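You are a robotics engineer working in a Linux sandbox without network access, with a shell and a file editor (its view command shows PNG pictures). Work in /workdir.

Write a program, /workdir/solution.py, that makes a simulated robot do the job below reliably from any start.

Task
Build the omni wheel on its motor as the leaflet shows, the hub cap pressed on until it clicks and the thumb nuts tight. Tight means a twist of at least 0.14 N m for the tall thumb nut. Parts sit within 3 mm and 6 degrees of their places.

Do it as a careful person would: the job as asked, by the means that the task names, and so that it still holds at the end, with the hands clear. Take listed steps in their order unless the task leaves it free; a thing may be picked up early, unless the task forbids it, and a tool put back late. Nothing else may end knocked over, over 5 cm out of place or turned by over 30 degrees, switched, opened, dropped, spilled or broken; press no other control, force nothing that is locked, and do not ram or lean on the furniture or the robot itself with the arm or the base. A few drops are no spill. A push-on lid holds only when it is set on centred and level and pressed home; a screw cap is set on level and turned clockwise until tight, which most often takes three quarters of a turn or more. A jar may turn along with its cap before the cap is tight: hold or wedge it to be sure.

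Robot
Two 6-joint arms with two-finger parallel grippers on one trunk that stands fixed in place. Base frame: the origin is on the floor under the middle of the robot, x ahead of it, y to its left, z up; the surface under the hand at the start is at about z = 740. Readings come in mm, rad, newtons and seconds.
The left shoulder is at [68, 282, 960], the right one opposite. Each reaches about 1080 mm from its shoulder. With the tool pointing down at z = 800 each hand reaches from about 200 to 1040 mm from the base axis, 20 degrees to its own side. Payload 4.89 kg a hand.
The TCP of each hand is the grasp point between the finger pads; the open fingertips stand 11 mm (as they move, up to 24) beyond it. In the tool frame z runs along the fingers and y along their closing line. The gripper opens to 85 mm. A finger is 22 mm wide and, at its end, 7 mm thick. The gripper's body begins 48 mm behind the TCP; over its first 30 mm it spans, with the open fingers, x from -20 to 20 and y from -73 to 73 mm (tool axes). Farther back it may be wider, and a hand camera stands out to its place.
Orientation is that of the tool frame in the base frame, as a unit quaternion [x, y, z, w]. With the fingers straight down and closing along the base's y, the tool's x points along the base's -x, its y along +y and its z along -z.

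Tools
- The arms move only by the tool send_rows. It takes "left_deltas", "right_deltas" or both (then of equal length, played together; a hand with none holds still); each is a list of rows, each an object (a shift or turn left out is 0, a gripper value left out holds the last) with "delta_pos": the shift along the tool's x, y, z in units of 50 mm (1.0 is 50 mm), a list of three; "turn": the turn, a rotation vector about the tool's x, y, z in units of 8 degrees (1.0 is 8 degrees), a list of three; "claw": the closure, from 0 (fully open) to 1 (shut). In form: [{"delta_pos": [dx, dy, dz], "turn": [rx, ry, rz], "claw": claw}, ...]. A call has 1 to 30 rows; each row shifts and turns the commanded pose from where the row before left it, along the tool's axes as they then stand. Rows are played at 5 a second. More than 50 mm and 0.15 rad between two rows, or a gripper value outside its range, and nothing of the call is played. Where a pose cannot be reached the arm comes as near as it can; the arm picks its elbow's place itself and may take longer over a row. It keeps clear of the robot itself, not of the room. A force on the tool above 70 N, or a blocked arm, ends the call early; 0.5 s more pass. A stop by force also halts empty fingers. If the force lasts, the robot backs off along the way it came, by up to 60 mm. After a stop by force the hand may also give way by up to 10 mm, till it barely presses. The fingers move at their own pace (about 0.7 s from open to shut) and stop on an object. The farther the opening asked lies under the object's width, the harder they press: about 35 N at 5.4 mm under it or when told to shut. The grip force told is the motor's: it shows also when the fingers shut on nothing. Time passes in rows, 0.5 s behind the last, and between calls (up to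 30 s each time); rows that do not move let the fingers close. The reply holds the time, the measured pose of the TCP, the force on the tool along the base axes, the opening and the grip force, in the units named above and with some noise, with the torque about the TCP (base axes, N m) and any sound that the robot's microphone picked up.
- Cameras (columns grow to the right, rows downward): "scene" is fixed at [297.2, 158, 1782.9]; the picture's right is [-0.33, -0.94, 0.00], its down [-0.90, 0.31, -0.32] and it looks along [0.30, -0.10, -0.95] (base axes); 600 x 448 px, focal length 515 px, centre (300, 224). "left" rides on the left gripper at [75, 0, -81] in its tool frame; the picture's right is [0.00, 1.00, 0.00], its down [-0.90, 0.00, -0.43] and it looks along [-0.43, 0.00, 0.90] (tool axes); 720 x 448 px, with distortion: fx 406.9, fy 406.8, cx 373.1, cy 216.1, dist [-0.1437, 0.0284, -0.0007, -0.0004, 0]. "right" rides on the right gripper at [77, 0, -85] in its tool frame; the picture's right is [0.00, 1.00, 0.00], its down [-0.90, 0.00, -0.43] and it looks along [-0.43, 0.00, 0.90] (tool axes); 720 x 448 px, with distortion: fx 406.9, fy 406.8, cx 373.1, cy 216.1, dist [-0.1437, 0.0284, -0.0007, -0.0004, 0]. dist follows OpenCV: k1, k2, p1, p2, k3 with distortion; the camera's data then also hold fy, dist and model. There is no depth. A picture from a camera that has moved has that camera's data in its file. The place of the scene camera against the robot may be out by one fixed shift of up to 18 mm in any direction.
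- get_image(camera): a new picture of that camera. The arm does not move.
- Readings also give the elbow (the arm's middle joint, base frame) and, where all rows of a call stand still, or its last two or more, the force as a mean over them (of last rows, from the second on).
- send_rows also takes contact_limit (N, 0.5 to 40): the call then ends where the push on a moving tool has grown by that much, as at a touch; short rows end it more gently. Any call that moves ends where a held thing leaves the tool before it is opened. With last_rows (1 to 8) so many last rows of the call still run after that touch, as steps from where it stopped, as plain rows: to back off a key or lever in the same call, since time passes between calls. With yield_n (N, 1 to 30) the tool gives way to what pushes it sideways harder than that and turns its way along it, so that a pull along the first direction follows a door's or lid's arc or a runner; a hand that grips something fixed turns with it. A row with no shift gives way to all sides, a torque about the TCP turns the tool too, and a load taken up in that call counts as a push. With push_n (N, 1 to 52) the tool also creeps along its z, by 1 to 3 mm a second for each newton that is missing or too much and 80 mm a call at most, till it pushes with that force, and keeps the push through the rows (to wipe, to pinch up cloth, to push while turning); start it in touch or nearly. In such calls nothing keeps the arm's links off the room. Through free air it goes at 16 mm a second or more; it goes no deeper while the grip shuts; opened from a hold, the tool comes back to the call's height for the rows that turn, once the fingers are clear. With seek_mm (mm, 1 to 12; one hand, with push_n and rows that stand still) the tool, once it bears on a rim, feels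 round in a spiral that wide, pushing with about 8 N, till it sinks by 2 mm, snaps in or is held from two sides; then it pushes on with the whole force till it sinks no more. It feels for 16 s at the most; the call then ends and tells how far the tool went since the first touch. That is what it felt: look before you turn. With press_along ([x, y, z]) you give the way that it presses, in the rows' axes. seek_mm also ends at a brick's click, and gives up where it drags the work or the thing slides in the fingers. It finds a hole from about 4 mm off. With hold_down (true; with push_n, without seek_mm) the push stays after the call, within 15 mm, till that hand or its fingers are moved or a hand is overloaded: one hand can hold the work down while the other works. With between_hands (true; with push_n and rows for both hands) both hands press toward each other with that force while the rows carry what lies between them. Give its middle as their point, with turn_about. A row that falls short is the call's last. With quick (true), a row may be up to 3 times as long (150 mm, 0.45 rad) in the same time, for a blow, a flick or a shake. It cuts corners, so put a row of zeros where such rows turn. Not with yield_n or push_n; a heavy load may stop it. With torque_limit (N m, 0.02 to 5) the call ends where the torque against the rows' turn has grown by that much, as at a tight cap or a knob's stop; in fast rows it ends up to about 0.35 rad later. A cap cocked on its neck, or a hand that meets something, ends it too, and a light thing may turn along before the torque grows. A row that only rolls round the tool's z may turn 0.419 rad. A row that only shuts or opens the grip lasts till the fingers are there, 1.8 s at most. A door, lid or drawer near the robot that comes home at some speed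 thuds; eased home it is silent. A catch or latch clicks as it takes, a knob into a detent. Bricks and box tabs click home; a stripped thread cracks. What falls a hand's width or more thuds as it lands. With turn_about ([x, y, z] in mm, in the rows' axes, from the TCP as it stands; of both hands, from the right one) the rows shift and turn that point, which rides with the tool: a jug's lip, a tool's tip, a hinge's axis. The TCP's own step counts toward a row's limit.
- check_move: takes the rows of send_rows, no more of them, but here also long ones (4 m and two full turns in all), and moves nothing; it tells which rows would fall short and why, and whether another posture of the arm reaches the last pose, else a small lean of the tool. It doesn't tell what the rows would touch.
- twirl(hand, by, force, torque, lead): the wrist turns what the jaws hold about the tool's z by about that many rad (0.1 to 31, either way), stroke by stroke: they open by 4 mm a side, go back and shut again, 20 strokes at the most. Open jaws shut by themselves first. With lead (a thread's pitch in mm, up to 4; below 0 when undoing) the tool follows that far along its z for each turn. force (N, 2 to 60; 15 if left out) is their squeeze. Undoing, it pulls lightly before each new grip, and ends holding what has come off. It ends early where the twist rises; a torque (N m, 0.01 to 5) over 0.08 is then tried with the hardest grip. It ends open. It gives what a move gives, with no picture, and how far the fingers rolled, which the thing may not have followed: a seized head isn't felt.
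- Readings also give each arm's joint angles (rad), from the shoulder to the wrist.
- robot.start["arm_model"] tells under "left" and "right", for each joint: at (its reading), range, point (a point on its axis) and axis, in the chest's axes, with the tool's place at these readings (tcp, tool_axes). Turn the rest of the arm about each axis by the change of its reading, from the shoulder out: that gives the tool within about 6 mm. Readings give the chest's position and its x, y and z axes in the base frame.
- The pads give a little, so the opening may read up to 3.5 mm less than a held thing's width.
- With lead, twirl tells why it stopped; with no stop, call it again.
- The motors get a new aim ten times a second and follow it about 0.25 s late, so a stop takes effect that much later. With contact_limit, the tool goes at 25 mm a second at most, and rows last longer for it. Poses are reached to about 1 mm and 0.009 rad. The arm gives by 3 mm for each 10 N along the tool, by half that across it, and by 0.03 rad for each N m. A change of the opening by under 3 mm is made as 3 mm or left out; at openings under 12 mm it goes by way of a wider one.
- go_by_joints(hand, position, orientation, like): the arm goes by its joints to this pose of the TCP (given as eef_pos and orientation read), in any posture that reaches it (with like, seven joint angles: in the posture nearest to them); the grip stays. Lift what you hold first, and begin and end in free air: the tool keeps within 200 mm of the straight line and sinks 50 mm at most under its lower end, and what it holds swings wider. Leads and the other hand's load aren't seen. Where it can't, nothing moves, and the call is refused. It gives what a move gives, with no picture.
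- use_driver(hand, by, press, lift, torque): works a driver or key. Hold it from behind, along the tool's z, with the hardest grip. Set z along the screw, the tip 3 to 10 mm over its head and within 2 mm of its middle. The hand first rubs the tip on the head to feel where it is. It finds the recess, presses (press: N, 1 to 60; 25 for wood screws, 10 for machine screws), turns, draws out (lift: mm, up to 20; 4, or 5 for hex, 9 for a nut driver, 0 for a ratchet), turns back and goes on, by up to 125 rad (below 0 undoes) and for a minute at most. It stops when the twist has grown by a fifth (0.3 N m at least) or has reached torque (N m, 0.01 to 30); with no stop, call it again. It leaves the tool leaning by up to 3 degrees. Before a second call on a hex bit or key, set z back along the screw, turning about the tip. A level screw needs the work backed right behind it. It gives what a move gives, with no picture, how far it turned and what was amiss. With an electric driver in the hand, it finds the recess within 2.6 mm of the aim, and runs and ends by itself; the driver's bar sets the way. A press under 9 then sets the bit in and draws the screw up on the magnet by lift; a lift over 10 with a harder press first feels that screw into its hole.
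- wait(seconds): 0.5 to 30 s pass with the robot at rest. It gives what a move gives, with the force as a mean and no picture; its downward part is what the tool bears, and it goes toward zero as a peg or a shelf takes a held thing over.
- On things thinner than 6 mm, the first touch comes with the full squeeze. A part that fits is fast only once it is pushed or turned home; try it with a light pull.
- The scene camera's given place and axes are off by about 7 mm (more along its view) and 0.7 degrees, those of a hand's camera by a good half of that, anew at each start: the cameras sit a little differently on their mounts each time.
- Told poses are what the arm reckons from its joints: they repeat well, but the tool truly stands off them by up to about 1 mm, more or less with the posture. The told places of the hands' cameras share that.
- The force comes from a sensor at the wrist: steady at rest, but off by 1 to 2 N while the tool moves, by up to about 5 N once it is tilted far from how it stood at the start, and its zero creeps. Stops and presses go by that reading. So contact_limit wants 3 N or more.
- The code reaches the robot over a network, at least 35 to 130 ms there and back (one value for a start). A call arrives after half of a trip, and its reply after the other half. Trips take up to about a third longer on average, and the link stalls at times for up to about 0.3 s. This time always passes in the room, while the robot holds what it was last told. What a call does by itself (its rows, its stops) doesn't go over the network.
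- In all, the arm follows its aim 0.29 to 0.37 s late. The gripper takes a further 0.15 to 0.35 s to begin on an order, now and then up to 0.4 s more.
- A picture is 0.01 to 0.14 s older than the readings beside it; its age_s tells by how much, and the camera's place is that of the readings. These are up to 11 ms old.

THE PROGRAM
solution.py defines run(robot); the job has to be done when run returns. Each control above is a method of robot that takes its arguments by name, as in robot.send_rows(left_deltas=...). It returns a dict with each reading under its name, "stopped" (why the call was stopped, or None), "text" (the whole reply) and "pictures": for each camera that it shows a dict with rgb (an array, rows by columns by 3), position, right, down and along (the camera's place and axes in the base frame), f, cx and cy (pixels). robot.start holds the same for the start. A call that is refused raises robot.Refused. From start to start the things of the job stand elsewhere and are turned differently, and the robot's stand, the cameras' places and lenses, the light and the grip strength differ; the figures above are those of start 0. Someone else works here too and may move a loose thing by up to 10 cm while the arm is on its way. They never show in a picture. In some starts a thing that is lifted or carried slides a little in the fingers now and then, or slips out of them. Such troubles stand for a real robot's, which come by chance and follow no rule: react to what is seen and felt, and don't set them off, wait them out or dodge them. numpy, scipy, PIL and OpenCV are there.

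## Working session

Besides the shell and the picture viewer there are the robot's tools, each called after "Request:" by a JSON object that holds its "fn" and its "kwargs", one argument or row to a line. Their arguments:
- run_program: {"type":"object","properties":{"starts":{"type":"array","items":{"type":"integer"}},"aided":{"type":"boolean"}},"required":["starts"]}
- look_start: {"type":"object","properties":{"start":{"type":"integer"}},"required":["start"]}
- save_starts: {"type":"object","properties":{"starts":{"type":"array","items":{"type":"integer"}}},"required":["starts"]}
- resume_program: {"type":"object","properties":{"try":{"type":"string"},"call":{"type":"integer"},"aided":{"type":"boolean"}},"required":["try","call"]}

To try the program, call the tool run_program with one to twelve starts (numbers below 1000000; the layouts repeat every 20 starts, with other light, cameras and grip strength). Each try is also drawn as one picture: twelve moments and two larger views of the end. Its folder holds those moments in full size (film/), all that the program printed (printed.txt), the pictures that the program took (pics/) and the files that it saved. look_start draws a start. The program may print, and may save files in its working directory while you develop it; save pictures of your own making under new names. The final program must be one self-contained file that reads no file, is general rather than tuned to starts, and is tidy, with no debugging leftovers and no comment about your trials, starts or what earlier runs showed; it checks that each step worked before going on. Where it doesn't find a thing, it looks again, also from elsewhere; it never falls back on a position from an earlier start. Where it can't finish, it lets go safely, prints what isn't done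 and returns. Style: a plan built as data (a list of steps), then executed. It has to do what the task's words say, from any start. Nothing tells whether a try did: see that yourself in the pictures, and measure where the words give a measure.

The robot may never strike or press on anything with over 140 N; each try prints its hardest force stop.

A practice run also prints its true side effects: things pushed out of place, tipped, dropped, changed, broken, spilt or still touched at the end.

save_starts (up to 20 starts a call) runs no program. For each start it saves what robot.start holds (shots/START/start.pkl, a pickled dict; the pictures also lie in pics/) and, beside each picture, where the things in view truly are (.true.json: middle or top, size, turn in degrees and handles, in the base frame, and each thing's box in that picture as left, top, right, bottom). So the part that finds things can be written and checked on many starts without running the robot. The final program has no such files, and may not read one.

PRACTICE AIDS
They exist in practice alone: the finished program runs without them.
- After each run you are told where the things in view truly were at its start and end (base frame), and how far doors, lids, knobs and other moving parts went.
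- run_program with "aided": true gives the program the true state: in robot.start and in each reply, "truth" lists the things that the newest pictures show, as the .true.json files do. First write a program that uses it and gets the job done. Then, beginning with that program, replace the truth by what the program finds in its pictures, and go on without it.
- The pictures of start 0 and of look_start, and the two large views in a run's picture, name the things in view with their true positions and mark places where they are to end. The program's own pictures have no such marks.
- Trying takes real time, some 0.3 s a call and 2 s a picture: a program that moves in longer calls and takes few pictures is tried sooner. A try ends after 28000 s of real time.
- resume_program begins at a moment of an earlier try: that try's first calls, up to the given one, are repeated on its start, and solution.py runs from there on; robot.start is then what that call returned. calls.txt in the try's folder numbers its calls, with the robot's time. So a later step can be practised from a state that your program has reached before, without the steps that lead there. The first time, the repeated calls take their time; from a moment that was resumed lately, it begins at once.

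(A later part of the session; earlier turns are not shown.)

Request:
{"fn": "run_program", "kwargs": {
  "starts": [101,102,103,104,105,106],
  "aided": true
}}

```text
start 101: the program ran to its end; ended at 458 s after 218 calls; force stops 0; side effects: none; picture: runs/022_start101/film.png
truly, at the start (base frame, mm): wheel disc middle [727.0, 335.0, 753.0], turned -90.0 degrees; wheel disc middle [718.0, 128.0, 758.0], turned 84.0 degrees; wheel disc middle [724.0, -49.0, 750.0], turned -90.0 degrees; wheel roller middle [481.0, 405.0, 758.0], turned 109.0 degrees; wheel roller middle [499.0, 351.0, 758.0], turned 109.0 degrees; wheel roller middle [517.0, 297.0, 758.0], turned 109.0 degrees; wheel roller middle [560.0, 432.0, 758.0], turned 109.0 degrees; wheel roller middle [578.0, 378.0, 758.0], turned 109.0 degrees; wheel roller middle [597.0, 324.0, 758.0], turned 109.0 degrees; wheel roller middle [512.0, -17.0, 758.0], turned 95.0 degrees; wheel roller middle [517.0, -74.0, 758.0], turned 95.0 degrees; wheel roller middle [522.0, -131.0, 758.0], turned 95.0 degrees; wheel roller middle [596.0, -10.0, 758.0], turned 95.0 degrees; wheel roller middle [601.0, -67.0, 758.0], turned 95.0 degrees; wheel roller middle [606.0, -123.0, 758.0], turned 95.0 degrees; hub cap middle [525.0, -285.0, 747.0], turned 21.0 degrees
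truly, at the end (base frame, mm): wheel disc middle [555.0, 140.0, 799.0], turned -90.0 degrees; wheel disc middle [555.0, 140.0, 821.0], turned 150.0 degrees; wheel disc middle [555.0, 140.0, 841.0], turned -90.0 degrees; wheel roller middle [499.0, 351.0, 758.0], turned 109.0 degrees; wheel roller middle [517.0, 297.0, 758.0], turned 109.0 degrees; wheel roller middle [560.0, 432.0, 758.0], turned 109.0 degrees; wheel roller middle [578.0, 378.0, 758.0], turned 109.0 degrees; wheel roller middle [597.0, 324.0, 758.0], turned 109.0 degrees; wheel roller middle [512.0, -17.0, 758.0], turned 95.0 degrees; wheel roller middle [517.0, -74.0, 758.0], turned 95.0 degrees; wheel roller middle [522.0, -131.0, 758.0], turned 95.0 degrees; wheel roller middle [596.0, -10.0, 758.0], turned 91.0 degrees; wheel roller middle [601.0, -67.0, 758.0], turned 95.0 degrees; wheel roller middle [606.0, -123.0, 758.0], turned 95.0 degrees; hub cap middle [525.0, -285.0, 747.0], turned 21.0 degrees; tall thumb nut middle [462.0, -207.0, 750.0], turned -8.0 degrees
lay green disc: the green disc slipped
lay green disc: the green disc slipped
lay white disc: the white disc slipped
lay white disc: the white disc slipped
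lay blue disc: the blue disc slipped
lay blue disc: the blue disc slipped
[c218 p51 t458] ALL DONE
real time 778 cpu 25

start 102: the program ran to its end; ended at 663 s after 291 calls; force stops 0; side effects: none; picture: runs/022_start102/film.png
truly, at the start (base frame, mm): wheel disc middle [716.0, 354.0, 753.0], turned -61.0 degrees; wheel disc middle [739.0, 70.0, 758.0], turned -85.0 degrees; wheel disc middle [732.0, -129.0, 750.0], turned -87.0 degrees; wheel roller middle [495.0, 356.0, 758.0], turned 55.0 degrees; wheel roller middle [462.0, 309.0, 758.0], turned 55.0 degrees; wheel roller middle [429.0, 263.0, 758.0], turned 55.0 degrees; wheel roller middle [564.0, 307.0, 758.0], turned 55.0 degrees; wheel roller middle [531.0, 261.0, 758.0], turned 55.0 degrees; wheel roller middle [498.0, 214.0, 758.0], turned 55.0 degrees; wheel roller middle [512.0, -68.0, 758.0], turned 93.0 degrees; wheel roller middle [515.0, -125.0, 758.0], turned 93.0 degrees; wheel roller middle [519.0, -182.0, 758.0], turned 93.0 degrees; wheel roller middle [596.0, -64.0, 758.0], turned 93.0 degrees; wheel roller middle [599.0, -120.0, 758.0], turned 93.0 degrees; wheel roller middle [602.0, -177.0, 758.0], turned 93.0 degrees; hub cap middle [760.0, -303.0, 747.0], turned 75.0 degrees
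truly, at the end (base frame, mm): wheel disc middle [555.0, 90.0, 799.0], turned -90.0 degrees; wheel disc middle [754.0, -10.0, 759.0], turned -89.0 degrees; wheel disc middle [732.0, -130.0, 750.0], turned -87.0 degrees; wheel roller middle [495.0, 356.0, 758.0], turned 55.0 degrees; wheel roller middle [462.0, 309.0, 758.0], turned 55.0 degrees; wheel roller middle [429.0, 263.0, 758.0], turned 55.0 degrees; wheel roller middle [564.0, 307.0, 758.0], turned 55.0 degrees; wheel roller middle [531.0, 261.0, 758.0], turned 55.0 degrees; wheel roller middle [498.0, 214.0, 758.0], turned 55.0 degrees; wheel roller middle [512.0, -68.0, 758.0], turned 93.0 degrees; wheel roller middle [515.0, -125.0, 758.0], turned 93.0 degrees; wheel roller middle [519.0, -182.0, 758.0], turned 93.0 degrees; wheel roller middle [596.0, -64.0, 758.0], turned 93.0 degrees; wheel roller middle [599.0, -120.0, 758.0], turned 93.0 degrees; wheel roller middle [602.0, -177.0, 758.0], turned 93.0 degrees; hub cap middle [760.0, -303.0, 747.0], turned 75.0 degrees
lay green disc: the green disc slipped
lay green disc: the green disc slipped
lay white disc: the white disc slipped
lay white disc: the white disc slipped
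lay white disc: the white disc slipped
lay white disc: no white disc to be had
lay white disc: no white disc to be had
lay white disc: no white disc to be had
[c290 p98 t659] GAVE UP lay white disc
real time 1048 cpu 74

start 103: the program ran to its end; ended at 458 s after 212 calls; force stops 0; side effects: none; picture: runs/022_start103/film.png
truly, at the start (base frame, mm): wheel disc middle [722.0, 370.0, 753.0], turned -98.0 degrees; wheel disc middle [725.0, 180.0, 758.0], turned -79.0 degrees; wheel disc middle [784.0, -217.0, 750.0], turned -2.0 degrees; wheel roller middle [411.0, 388.0, 758.0], turned 122.0 degrees; wheel roller middle [442.0, 340.0, 758.0], turned 122.0 degrees; wheel roller middle [472.0, 292.0, 758.0], turned 122.0 degrees; wheel roller middle [482.0, 433.0, 758.0], turned 122.0 degrees; wheel roller middle [513.0, 385.0, 758.0], turned 122.0 degrees; wheel roller middle [543.0, 337.0, 758.0], turned 122.0 degrees; wheel roller middle [557.0, 22.0, 758.0], turned 77.0 degrees; wheel roller middle [544.0, -34.0, 758.0], turned 77.0 degrees; wheel roller middle [531.0, -89.0, 758.0], turned 77.0 degrees; wheel roller middle [639.0, 3.0, 758.0], turned 77.0 degrees; wheel roller middle [626.0, -53.0, 758.0], turned 77.0 degrees; wheel roller middle [613.0, -108.0, 758.0], turned 77.0 degrees; hub cap middle [371.0, -16.0, 747.0], turned -168.0 degrees
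truly, at the end (base frame, mm): wheel disc middle [555.0, 140.0, 799.0], turned -90.0 degrees; wheel disc middle [555.0, 140.0, 821.0], turned -90.0 degrees; wheel disc middle [555.0, 140.0, 841.0], turned 30.0 degrees; wheel roller middle [411.0, 388.0, 758.0], turned 122.0 degrees; wheel roller middle [442.0, 340.0, 758.0], turned 122.0 degrees; wheel roller middle [472.0, 292.0, 758.0], turned 122.0 degrees; wheel roller middle [513.0, 385.0, 758.0], turned 122.0 degrees; wheel roller middle [543.0, 337.0, 758.0], turned 122.0 degrees; wheel roller middle [557.0, 22.0, 758.0], turned 77.0 degrees; wheel roller middle [544.0, -34.0, 758.0], turned 77.0 degrees; wheel roller middle [531.0, -89.0, 758.0], turned 77.0 degrees; wheel roller middle [682.0, -14.0, 754.0], turned 163.0 degrees; wheel roller middle [626.0, -53.0, 758.0], turned 77.0 degrees; wheel roller middle [613.0, -109.0, 758.0], turned 77.0 degrees; hub cap middle [371.0, -16.0, 747.0], turned -168.0 degrees; tall thumb nut middle [753.0, -112.0, 750.0], turned -10.0 degrees
lay green disc: the green disc slipped
lay green disc: the green disc slipped
lay white disc: the white disc slipped
lay white disc: the white disc slipped
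lay blue disc: the blue disc slipped
lay blue disc: the blue disc slipped
[c212 p53 t458] ALL DONE
real time 736 cpu 26

start 104: the program ran to its end; ended at 664 s after 292 calls; force stops 0; side effects: none; picture: runs/022_start104/film.png
truly, at the start (base frame, mm): wheel disc middle [772.0, 294.0, 753.0], turned -94.0 degrees; wheel disc middle [882.0, 15.0, 758.0], turned -94.0 degrees; wheel disc middle [845.0, -218.0, 750.0], turned -96.0 degrees; wheel roller middle [563.0, 314.0, 758.0], turned 63.0 degrees; wheel roller middle [537.0, 264.0, 758.0], turned 63.0 degrees; wheel roller middle [511.0, 213.0, 758.0], turned 63.0 degrees; wheel roller middle [638.0, 275.0, 758.0], turned 63.0 degrees; wheel roller middle [611.0, 225.0, 758.0], turned 63.0 degrees; wheel roller middle [585.0, 174.0, 758.0], turned 63.0 degrees; wheel roller middle [621.0, -73.0, 758.0], turned 73.0 degrees; wheel roller middle [604.0, -127.0, 758.0], turned 73.0 degrees; wheel roller middle [588.0, -182.0, 758.0], turned 73.0 degrees; wheel roller middle [701.0, -97.0, 758.0], turned 73.0 degrees; wheel roller middle [685.0, -152.0, 758.0], turned 73.0 degrees; wheel roller middle [668.0, -206.0, 758.0], turned 73.0 degrees; hub cap middle [475.0, -133.0, 747.0], turned 119.0 degrees
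truly, at the end (base frame, mm): wheel disc middle [705.0, 40.0, 799.0], turned -90.0 degrees; wheel disc middle [705.0, 40.0, 821.0], turned 30.0 degrees; wheel disc middle [705.0, 40.0, 841.0], turned -90.0 degrees; wheel roller middle [563.0, 314.0, 758.0], turned 63.0 degrees; wheel roller middle [537.0, 264.0, 758.0], turned 63.0 degrees; wheel roller middle [511.0, 213.0, 758.0], turned 63.0 degrees; wheel roller middle [638.0, 275.0, 758.0], turned 63.0 degrees; wheel roller middle [611.0, 225.0, 758.0], turned 63.0 degrees; wheel roller middle [585.0, 174.0, 758.0], turned 63.0 degrees; wheel roller middle [621.0, -73.0, 758.0], turned 73.0 degrees; wheel roller middle [604.0, -127.0, 758.0], turned 73.0 degrees; wheel roller middle [588.0, -182.0, 758.0], turned 73.0 degrees; wheel roller middle [699.0, -97.0, 758.0], turned 82.0 degrees; wheel roller middle [685.0, -152.0, 758.0], turned 73.0 degrees; wheel roller middle [668.0, -206.0, 758.0], turned 73.0 degrees; hub cap middle [475.0, -133.0, 747.0], turned 119.0 degrees
lay green disc: the green disc slipped
lay green disc: the green disc slipped
lay white disc: the white disc slipped
lay white disc: the white disc slipped
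lay white disc: the white disc slipped
lay blue disc: the blue disc slipped
lay blue disc: the blue disc slipped
[c292 p75 t664] ALL DONE
real time 1075 cpu 40

start 105: the program ran to its end; ended at 567 s after 254 calls; force stops 0; side effects: none; picture: runs/022_start105/film.png
truly, at the start (base frame, mm): wheel disc middle [788.0, 260.0, 753.0], turned -87.0 degrees; wheel disc middle [781.0, 35.0, 758.0], turned -99.0 degrees; wheel disc middle [779.0, -146.0, 750.0], turned -90.0 degrees; wheel roller middle [480.0, 299.0, 758.0], turned 120.0 degrees; wheel roller middle [509.0, 250.0, 758.0], turned 120.0 degrees; wheel roller middle [537.0, 200.0, 758.0], turned 120.0 degrees; wheel roller middle [553.0, 341.0, 758.0], turned 120.0 degrees; wheel roller middle [581.0, 291.0, 758.0], turned 120.0 degrees; wheel roller middle [610.0, 242.0, 758.0], turned 120.0 degrees; wheel roller middle [561.0, -118.0, 758.0], turned 89.0 degrees; wheel roller middle [560.0, -175.0, 758.0], turned 89.0 degrees; wheel roller middle [559.0, -232.0, 758.0], turned 89.0 degrees; wheel roller middle [645.0, -120.0, 758.0], turned 89.0 degrees; wheel roller middle [644.0, -177.0, 758.0], turned 89.0 degrees; wheel roller middle [643.0, -234.0, 758.0], turned 89.0 degrees; hub cap middle [454.0, -224.0, 747.0], turned -96.0 degrees
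truly, at the end (base frame, mm): wheel disc middle [605.0, 40.0, 799.0], turned -90.0 degrees; wheel disc middle [605.0, 40.0, 821.0], turned -89.0 degrees; wheel disc middle [605.0, 40.0, 841.0], turned 30.0 degrees; wheel roller middle [480.0, 299.0, 758.0], turned 120.0 degrees; wheel roller middle [509.0, 250.0, 758.0], turned 120.0 degrees; wheel roller middle [537.0, 200.0, 758.0], turned 120.0 degrees; wheel roller middle [553.0, 341.0, 758.0], turned 120.0 degrees; wheel roller middle [581.0, 291.0, 758.0], turned 120.0 degrees; wheel roller middle [610.0, 242.0, 758.0], turned 120.0 degrees; wheel roller middle [561.0, -119.0, 758.0], turned 89.0 degrees; wheel roller middle [560.0, -175.0, 758.0], turned 89.0 degrees; wheel roller middle [559.0, -232.0, 758.0], turned 89.0 degrees; wheel roller middle [659.0, -121.0, 759.0], turned 64.0 degrees; wheel roller middle [644.0, -177.0, 758.0], turned 89.0 degrees; wheel roller middle [642.0, -234.0, 758.0], turned 89.0 degrees; hub cap middle [454.0, -224.0, 747.0], turned -96.0 degrees
lay green disc: the green disc slipped
lay green disc: the green disc slipped
lay green disc: the green disc slipped
lay white disc: the white disc slipped
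lay white disc: the white disc slipped
lay blue disc: the blue disc slipped
lay blue disc: the blue disc slipped
[c254 p65 t566] ALL DONE
real time 939 cpu 35

start 106: the program ran to its end; ended at 404 s after 194 calls; force stops 0; side effects: none; picture: runs/022_start106/film.png
truly, at the start (base frame, mm): wheel disc middle [784.0, 341.0, 753.0], turned -89.0 degrees; wheel disc middle [837.0, 112.0, 758.0], turned -90.0 degrees; wheel disc middle [840.0, -61.0, 750.0], turned -82.0 degrees; wheel roller middle [528.0, 345.0, 758.0], turned 62.0 degrees; wheel roller middle [501.0, 295.0, 758.0], turned 62.0 degrees; wheel roller middle [474.0, 245.0, 758.0], turned 62.0 degrees; wheel roller middle [602.0, 306.0, 758.0], turned 62.0 degrees; wheel roller middle [575.0, 256.0, 758.0], turned 62.0 degrees; wheel roller middle [548.0, 205.0, 758.0], turned 62.0 degrees; wheel roller middle [623.0, -69.0, 758.0], turned 91.0 degrees; wheel roller middle [624.0, -126.0, 758.0], turned 91.0 degrees; wheel roller middle [625.0, -183.0, 758.0], turned 91.0 degrees; wheel roller middle [707.0, -67.0, 758.0], turned 91.0 degrees; wheel roller middle [708.0, -124.0, 758.0], turned 91.0 degrees; wheel roller middle [709.0, -181.0, 758.0], turned 91.0 degrees; hub cap middle [497.0, -198.0, 747.0], turned 162.0 degrees
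truly, at the end (base frame, mm): wheel disc middle [655.0, 90.0, 799.0], turned -90.0 degrees; wheel disc middle [655.0, 90.0, 821.0], turned -90.0 degrees; wheel disc middle [655.0, 90.0, 841.0], turned -90.0 degrees; wheel roller middle [528.0, 345.0, 758.0], turned 62.0 degrees; wheel roller middle [501.0, 295.0, 758.0], turned 62.0 degrees; wheel roller middle [474.0, 245.0, 758.0], turned 62.0 degrees; wheel roller middle [602.0, 306.0, 758.0], turned 62.0 degrees; wheel roller middle [575.0, 256.0, 758.0], turned 62.0 degrees; wheel roller middle [548.0, 205.0, 758.0], turned 62.0 degrees; wheel roller middle [623.0, -69.0, 758.0], turned 91.0 degrees; wheel roller middle [624.0, -126.0, 758.0], turned 91.0 degrees; wheel roller middle [625.0, -183.0, 758.0], turned 91.0 degrees; wheel roller middle [707.0, -67.0, 758.0], turned 91.0 degrees; wheel roller middle [708.0, -124.0, 758.0], turned 91.0 degrees; wheel roller middle [709.0, -181.0, 758.0], turned 91.0 degrees; hub cap middle [497.0, -198.0, 747.0], turned 162.0 degrees
lay green disc: the green disc slipped
lay green disc: the green disc slipped
lay white disc: the white disc slipped
lay white disc: the white disc slipped
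lay blue disc: the blue disc slipped
lay blue disc: the blue disc slipped
[c194 p44 t404] ALL DONE
real time 682 cpu 20
```

```bash
cd /workdir && ls && wc -l src/*.py && cat mk.sh final.sh && ls runs | tail -20
```

```text
base.py
bundle.py
debug.py
dev.py
ed.py
ex1.py
ex2.py
ex3.py
ex4.py
final.sh
lib.py
main_d.py
main_drop.py
main_g.py
main_r1.py
main_r2.py
main_s.py
main_t.py
main_x.py
mk.sh
mkres.py
offl.py
pics
runs
seatset.py
shots
solution.py
src
src_old1
src_old2
src_old3
src_old4
src_old5
start0
t1.py
t2.py
t3.py
t4.py
t5.py
t6.py
t7.py
tmp
  108 src/10_geometry.py
  102 src/20_shapes.py
   47 src/25_parts.py
  197 src/30_vision.py
  118 src/40_finders.py
  129 src/45_kinds.py
  189 src/50_arm.py
  153 src/60_cell.py
   89 src/65_calibrate.py
  292 src/70_fetch.py
  229 src/80_steps.py
   66 src/90_plan.py
 1719 total
cd /workdir; cat src/*.py debug.py ${1:-main_t.py} > solution.py; python3 -c "import ast;ast.parse(open('solution.py').read())"; date
cd /workdir; cat src/*.py | grep -v '^ *note(' > solution.py; python3 -c "import ast;ast.parse(open('solution.py').read())"; wc -l solution.py; date
018_start72
019_start80
019_start82
019_start84
019_start85
019_start89
019_start90
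019_start93
019_start97
020_start89
021_start100
021_start84
021_start85
021_start89
022_start101
022_start102
022_start103
022_start104
022_start105
022_start106
```

```bash
cd /workdir && ls runs/022_start102 && tail -120 runs/022_start102/log.txt | cut -c1-220
```

```text
calls.txt
ck.pkl
film
film.png
log.txt
pics
printed.txt
shots.pkl
solution.py
[c34 p12 t85] gripped 36.1 23.2 [0.4 0.2 0. ]
[c35 p12 t87] !! DROP green disc [ 40.37  65.96 131.85  -0.04  -0.09   7.31]
[c36 p12 t90] !! TROUBLE lay green disc the green disc slipped
[c41 p13 t98] seated green disc False [ 0.43 -0.42 -0.61] 0.52 0.19
[c43 p14 t101] seated green disc False [ 1.62 -0.86 -1.06] 0.61 0.24
[c45 p15 t104] examine green disc [594.62 155.19 813.11] True [(([603.7, 167.8, 766.3]), 0.96)]
[c47 p16 t107] two views [ 603.5   167.99  766.98   -3.53  -20.99 -110.18] 60.04 [0.97 0.95] [0.96 0.37]
[c47 p16 t107] route 4.18 grasp [ 610.64  181.13  806.22 -163.37  -10.36 -171.92] place [ 554.22   89.24  828.   -180.      3.   -179.77] lean 19.51 3.0
[c52 p16 t118] at grasp [ 0.29 -0.04  0.22] [-0.4 -0.1  0.4] back [ 0.  0. 32.]
[c53 p16 t120] gripped 36.1 23.3 [-0.4 -0.2  0.3]
[c54 p16 t121] !! DROP green disc [  48.67   78.63  111.48   -3.73  -21.07 -110.47]
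[c55 p16 t124] !! TROUBLE lay green disc the green disc slipped
[c60 p17 t133] seated green disc False [-0.34 -0.28  0.68] 1.54 0.23
[c62 p18 t136] seated green disc False [ 1.54 -1.23 -0.91] 1.33 0.26
[c64 p19 t138] examine green disc [602.57 168.05 740.  ] True [(([614.9, 169.8, 764.4]), 0.98)]
[c66 p20 t143] two views [ 614.39  169.93  765.06   -3.8   -19.41 -104.86] 63.82 [0.98 0.98] [0.98 0.35]
[c66 p20 t143] route 3.77 grasp [ 620.18  182.57  804.69 -164.91   -9.83 -166.42] place [ 554.22   89.24  828.   -180.      3.   -179.77] lean 17.95 3.0
[c70 p20 t152] at grasp [-0.07  0.3  -0.51] [0.4 0.4 0.2] back [ 0.  0. 32.]
[c71 p20 t154] gripped 36.1 22.9 [1.1 0.7 0.4]
[c74 p21 t159] in hand 0.99 [ 0.92 -0.32  0.71 -0.25  3.95 -0.28] width 36.1
[c75 p21 t161] settled [-0.25  0.03 -0.42]
[c77 p21 t170]    >> send_rows stopped in row 9 (left hand): touch
[c77 p21 t170] down [ 1.7  -0.17  3.94] [ 0.5  0.6 -2.3] 0.15
[c79 p21 t172]    >> send_rows stopped in row 4 (left hand): touch
[c79 p21 t172] down [1.1  0.03 4.94] [ 2.5 -0.6 -1.1] 1.17
[c81 p21 t175]    >> send_rows stopped in row 5 (left hand): touch
[c81 p21 t175] down [0.6  0.23 5.54] [ 5.6  1.9 -2. ] -1.26
[c83 p22 t178] in hand 1.0 [-0.62  0.35 -0.63 -0.51 -4.26 -1.  ] width 36.1
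[c90 p22 t187] settled [-0.41 -0.41 -0.32]
[c92 p22 t196] down [-0.42  0.08  0.54] [0.1 5.4 5.9] -0.2
[c97 p23 t204] seated green disc True [ 0.02 -0.1  -0.02] 0.08 0.96
[c97 p23 t204] == next: lay white disc
[c99 p24 t207] examine white disc [741.  62. 740.] False [(([739.1,  69.7, 740.1]), 1.0)]
[c99 p24 t207] route 1.08 grasp [ 738.95   69.81  791.66 -179.87    0.18 -175.14] place [ 554.71   89.25  854.93 -180.     -0.   -179.77] lean 0.23 0.0
[c103 p24 t215] at grasp [ 0.2   0.53 -0.24] [0.3 0.4 0.2] back [ 0.  0. 32.]
[c104 p24 t216] gripped 36.1 22.9 [0.3 0.3 0.5]
[c105 p24 t218] !! DROP white disc [ 74.08  -8.31 132.26  -0.19  -0.31   1.97]
[c106 p24 t220] !! TROUBLE lay white disc the white disc slipped
[c111 p25 t227] seated white disc False [ 0.26  0.39 -0.43] 0.67 0.21
[c113 p26 t230] seated white disc False [ 1.34 -0.89 -0.59] 0.66 0.29
[c115 p27 t233] examine white disc [628.36  81.23 840.61] True [(([668. , 124.6, 775. ]), 0.98)]
[c117 p28 t236] examine white disc [667.98 124.6  774.98] True [(([668.4, 124.5, 774.4]), 0.98)]
[c119 p29 t240] two views [ 667.92  124.65  775.11  -16.7   -23.93 -122.24] 21.28 [0.97 0.8 ] [0.89 0.19]
[c119 p29 t240] route 9.65 grasp [ 690.22  134.23  822.45 -166.78  -15.76  173.51] place [ 552.87   89.24  856.58 -180.     10.   -179.77] lean 20.46 10.0
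[c123 p29 t248] at grasp [-0.43  0.26  0.55] [-0.3  0.1  0.6] back [ 0.  0. 32.]
[c124 p29 t250] gripped 36.1 23.1 [-0.1 -0.2  0.4]
[c125 p29 t252] !! DROP white disc [  21.83    6.51  118.03   -3.3    -4.94 -120.74]
[c126 p29 t255] !! TROUBLE lay white disc the white disc slipped
[c131 p30 t262] seated white disc False [0.36 0.28 0.21] 0.87 0.26
[c133 p31 t265] seated white disc False [ 0.06 -0.15 -0.06] 0.76 0.26
[c135 p32 t268] examine white disc [577.35  95.98 849.66] True [(([635.8, 113.1, 789.9]), 0.93)]
[c137 p33 t274] examine white disc [635.78 113.08 789.88] True [(([635.9, 113.3, 789.7]), 0.94)]
[c139 p34 t277] two views [ 635.85  113.52  789.93  -26.56  -36.96 -112.45] 27.81 [0.93 0.99] [0.96 0.53]
[c139 p34 t277] route 16.59 grasp [ 667.31  131.12  829.06 -157.1   -28.47  174.58] place [ 552.87   89.24  856.58 -180.     10.   -179.77] lean 35.93 10.0
[c145 p34 t293] at grasp [ 0.86 -0.35  0.06] [-0.2  0.3  0.8] back [23.69 17.3  40.49]
[c146 p34 t295] gripped 36.1 22.9 [-0.5  0.6  0.5]
[c148 p34 t301]    >> send_rows stopped in row 14 (left hand): the held thing left the tool; the commanded pose is now the measured one
[c148 p34 t301] !! TROUBLE lay white disc the white disc slipped
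[c153 p35 t308] seated white disc False [ 0.07  0.11 -1.24] 0.18 0.21
[c155 p36 t311] seated white disc False [ 0.52 -0.69 -0.06] 0.59 0.26
[c157 p37 t314] examine white disc [554.95  90.16 869.91] True []
[c161 p39 t323] examine white disc [710.  24. 740.] False []
[c164 p40 t334] examine white disc [809.  -3. 740.] False []
[c166 p41 t339] sweep [ 430. -300.  740.] []
[c168 p42 t343] sweep [ 720. -300.  740.] []
[c170 p43 t348] sweep [430. -30. 740.] []
[c172 p44 t352] sweep [720. -30. 740.] []
[c174 p45 t358] sweep [555.24 -40.75 740.11] []
[c177 p46 t368] sweep [424.71  88.71 740.11] []
[c179 p47 t373] sweep [554.18 219.24 740.11] []
[c181 p48 t378] sweep [684.71  89.77 740.11] []
[c183 p49 t385] sweep [430. 240. 740.] []
[c185 p50 t389] sweep [720. 240. 740.] []
[c187 p51 t394] sweep [430. 510. 740.] []
[c189 p52 t399] sweep [720. 510. 740.] []
[c193 p54 t408] examine white disc [710.  24. 740.] True []
[c196 p55 t418] examine white disc [809.  -3. 740.] True []
[c199 p56 t428] examine white disc [554.71  89.24 785.61] True []
[c199 p56 t428] !! TROUBLE lay white disc no white disc to be had
[c201 p57 t430] seated white disc False [ 0.73  0.54 -0.28] 1.21 0.21
[c203 p58 t433] seated white disc False [ 0.64 -0.76 -0.03] 0.67 0.27
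[c207 p60 t442] examine white disc [710.  24. 740.] False []
[c210 p61 t453] examine white disc [809.  -3. 740.] False []
[c212 p62 t459] sweep [ 430. -300.  740.] []
[c214 p63 t463] sweep [ 720. -300.  740.] []
[c216 p64 t468] sweep [430. -30. 740.] []
[c218 p65 t472] sweep [720. -30. 740.] []
[c220 p66 t478] sweep [555.24 -40.75 740.11] []
[c223 p67 t488] sweep [424.71  88.71 740.11] []
[c225 p68 t493] sweep [554.18 219.24 740.11] []
[c227 p69 t497] sweep [684.71  89.77 740.11] []
[c229 p70 t505] sweep [430. 240. 740.] []
[c231 p71 t509] sweep [720. 240. 740.] []
[c233 p72 t514] sweep [430. 510. 740.] []
[c235 p73 t518] sweep [720. 510. 740.] []
[c239 p75 t527] examine white disc [710.  24. 740.] True []
[c242 p76 t538] examine white disc [809.  -3. 740.] True []
[c245 p77 t547] examine white disc [554.71  89.24 785.61] True []
[c245 p77 t547] !! TROUBLE lay white disc no white disc to be had
[c247 p78 t550] seated white disc False [ 0.57 -0.   -0.53] 0.83 0.18
[c249 p79 t552] seated white disc False [ 0.82 -0.87 -0.18] 0.47 0.28
[c253 p81 t562] examine white disc [710.  24. 740.] False []
[c256 p82 t572] examine white disc [809.  -3. 740.] False []
[c258 p83 t578] sweep [ 430. -300.  740.] []
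[c260 p84 t582] sweep [ 720. -300.  740.] []
[c262 p85 t587] sweep [430. -30. 740.] []
[c264 p86 t590] sweep [720. -30. 740.] []
[c266 p87 t596] sweep [555.24 -40.75 740.11] []
[c269 p88 t606] sweep [424.71  88.71 740.11] []
[c271 p89 t610] sweep [554.18 219.24 740.11] []
[c273 p90 t615] sweep [684.71  89.77 740.11] []
[c275 p91 t622] sweep [430. 240. 740.] []
[c277 p92 t626] sweep [720. 240. 740.] []
[c279 p93 t631] sweep [430. 510. 740.] []
[c281 p94 t636] sweep [720. 510. 740.] []
[c285 p96 t645] examine white disc [809.  -3. 740.] True []
[c288 p97 t655] examine white disc [710.  24. 740.] True []
[c290 p98 t659] examine white disc [554.71  89.24 785.61] True []
[c290 p98 t659] !! TROUBLE lay white disc no white disc to be had
[c290 p98 t659] GAVE UP lay white disc
```

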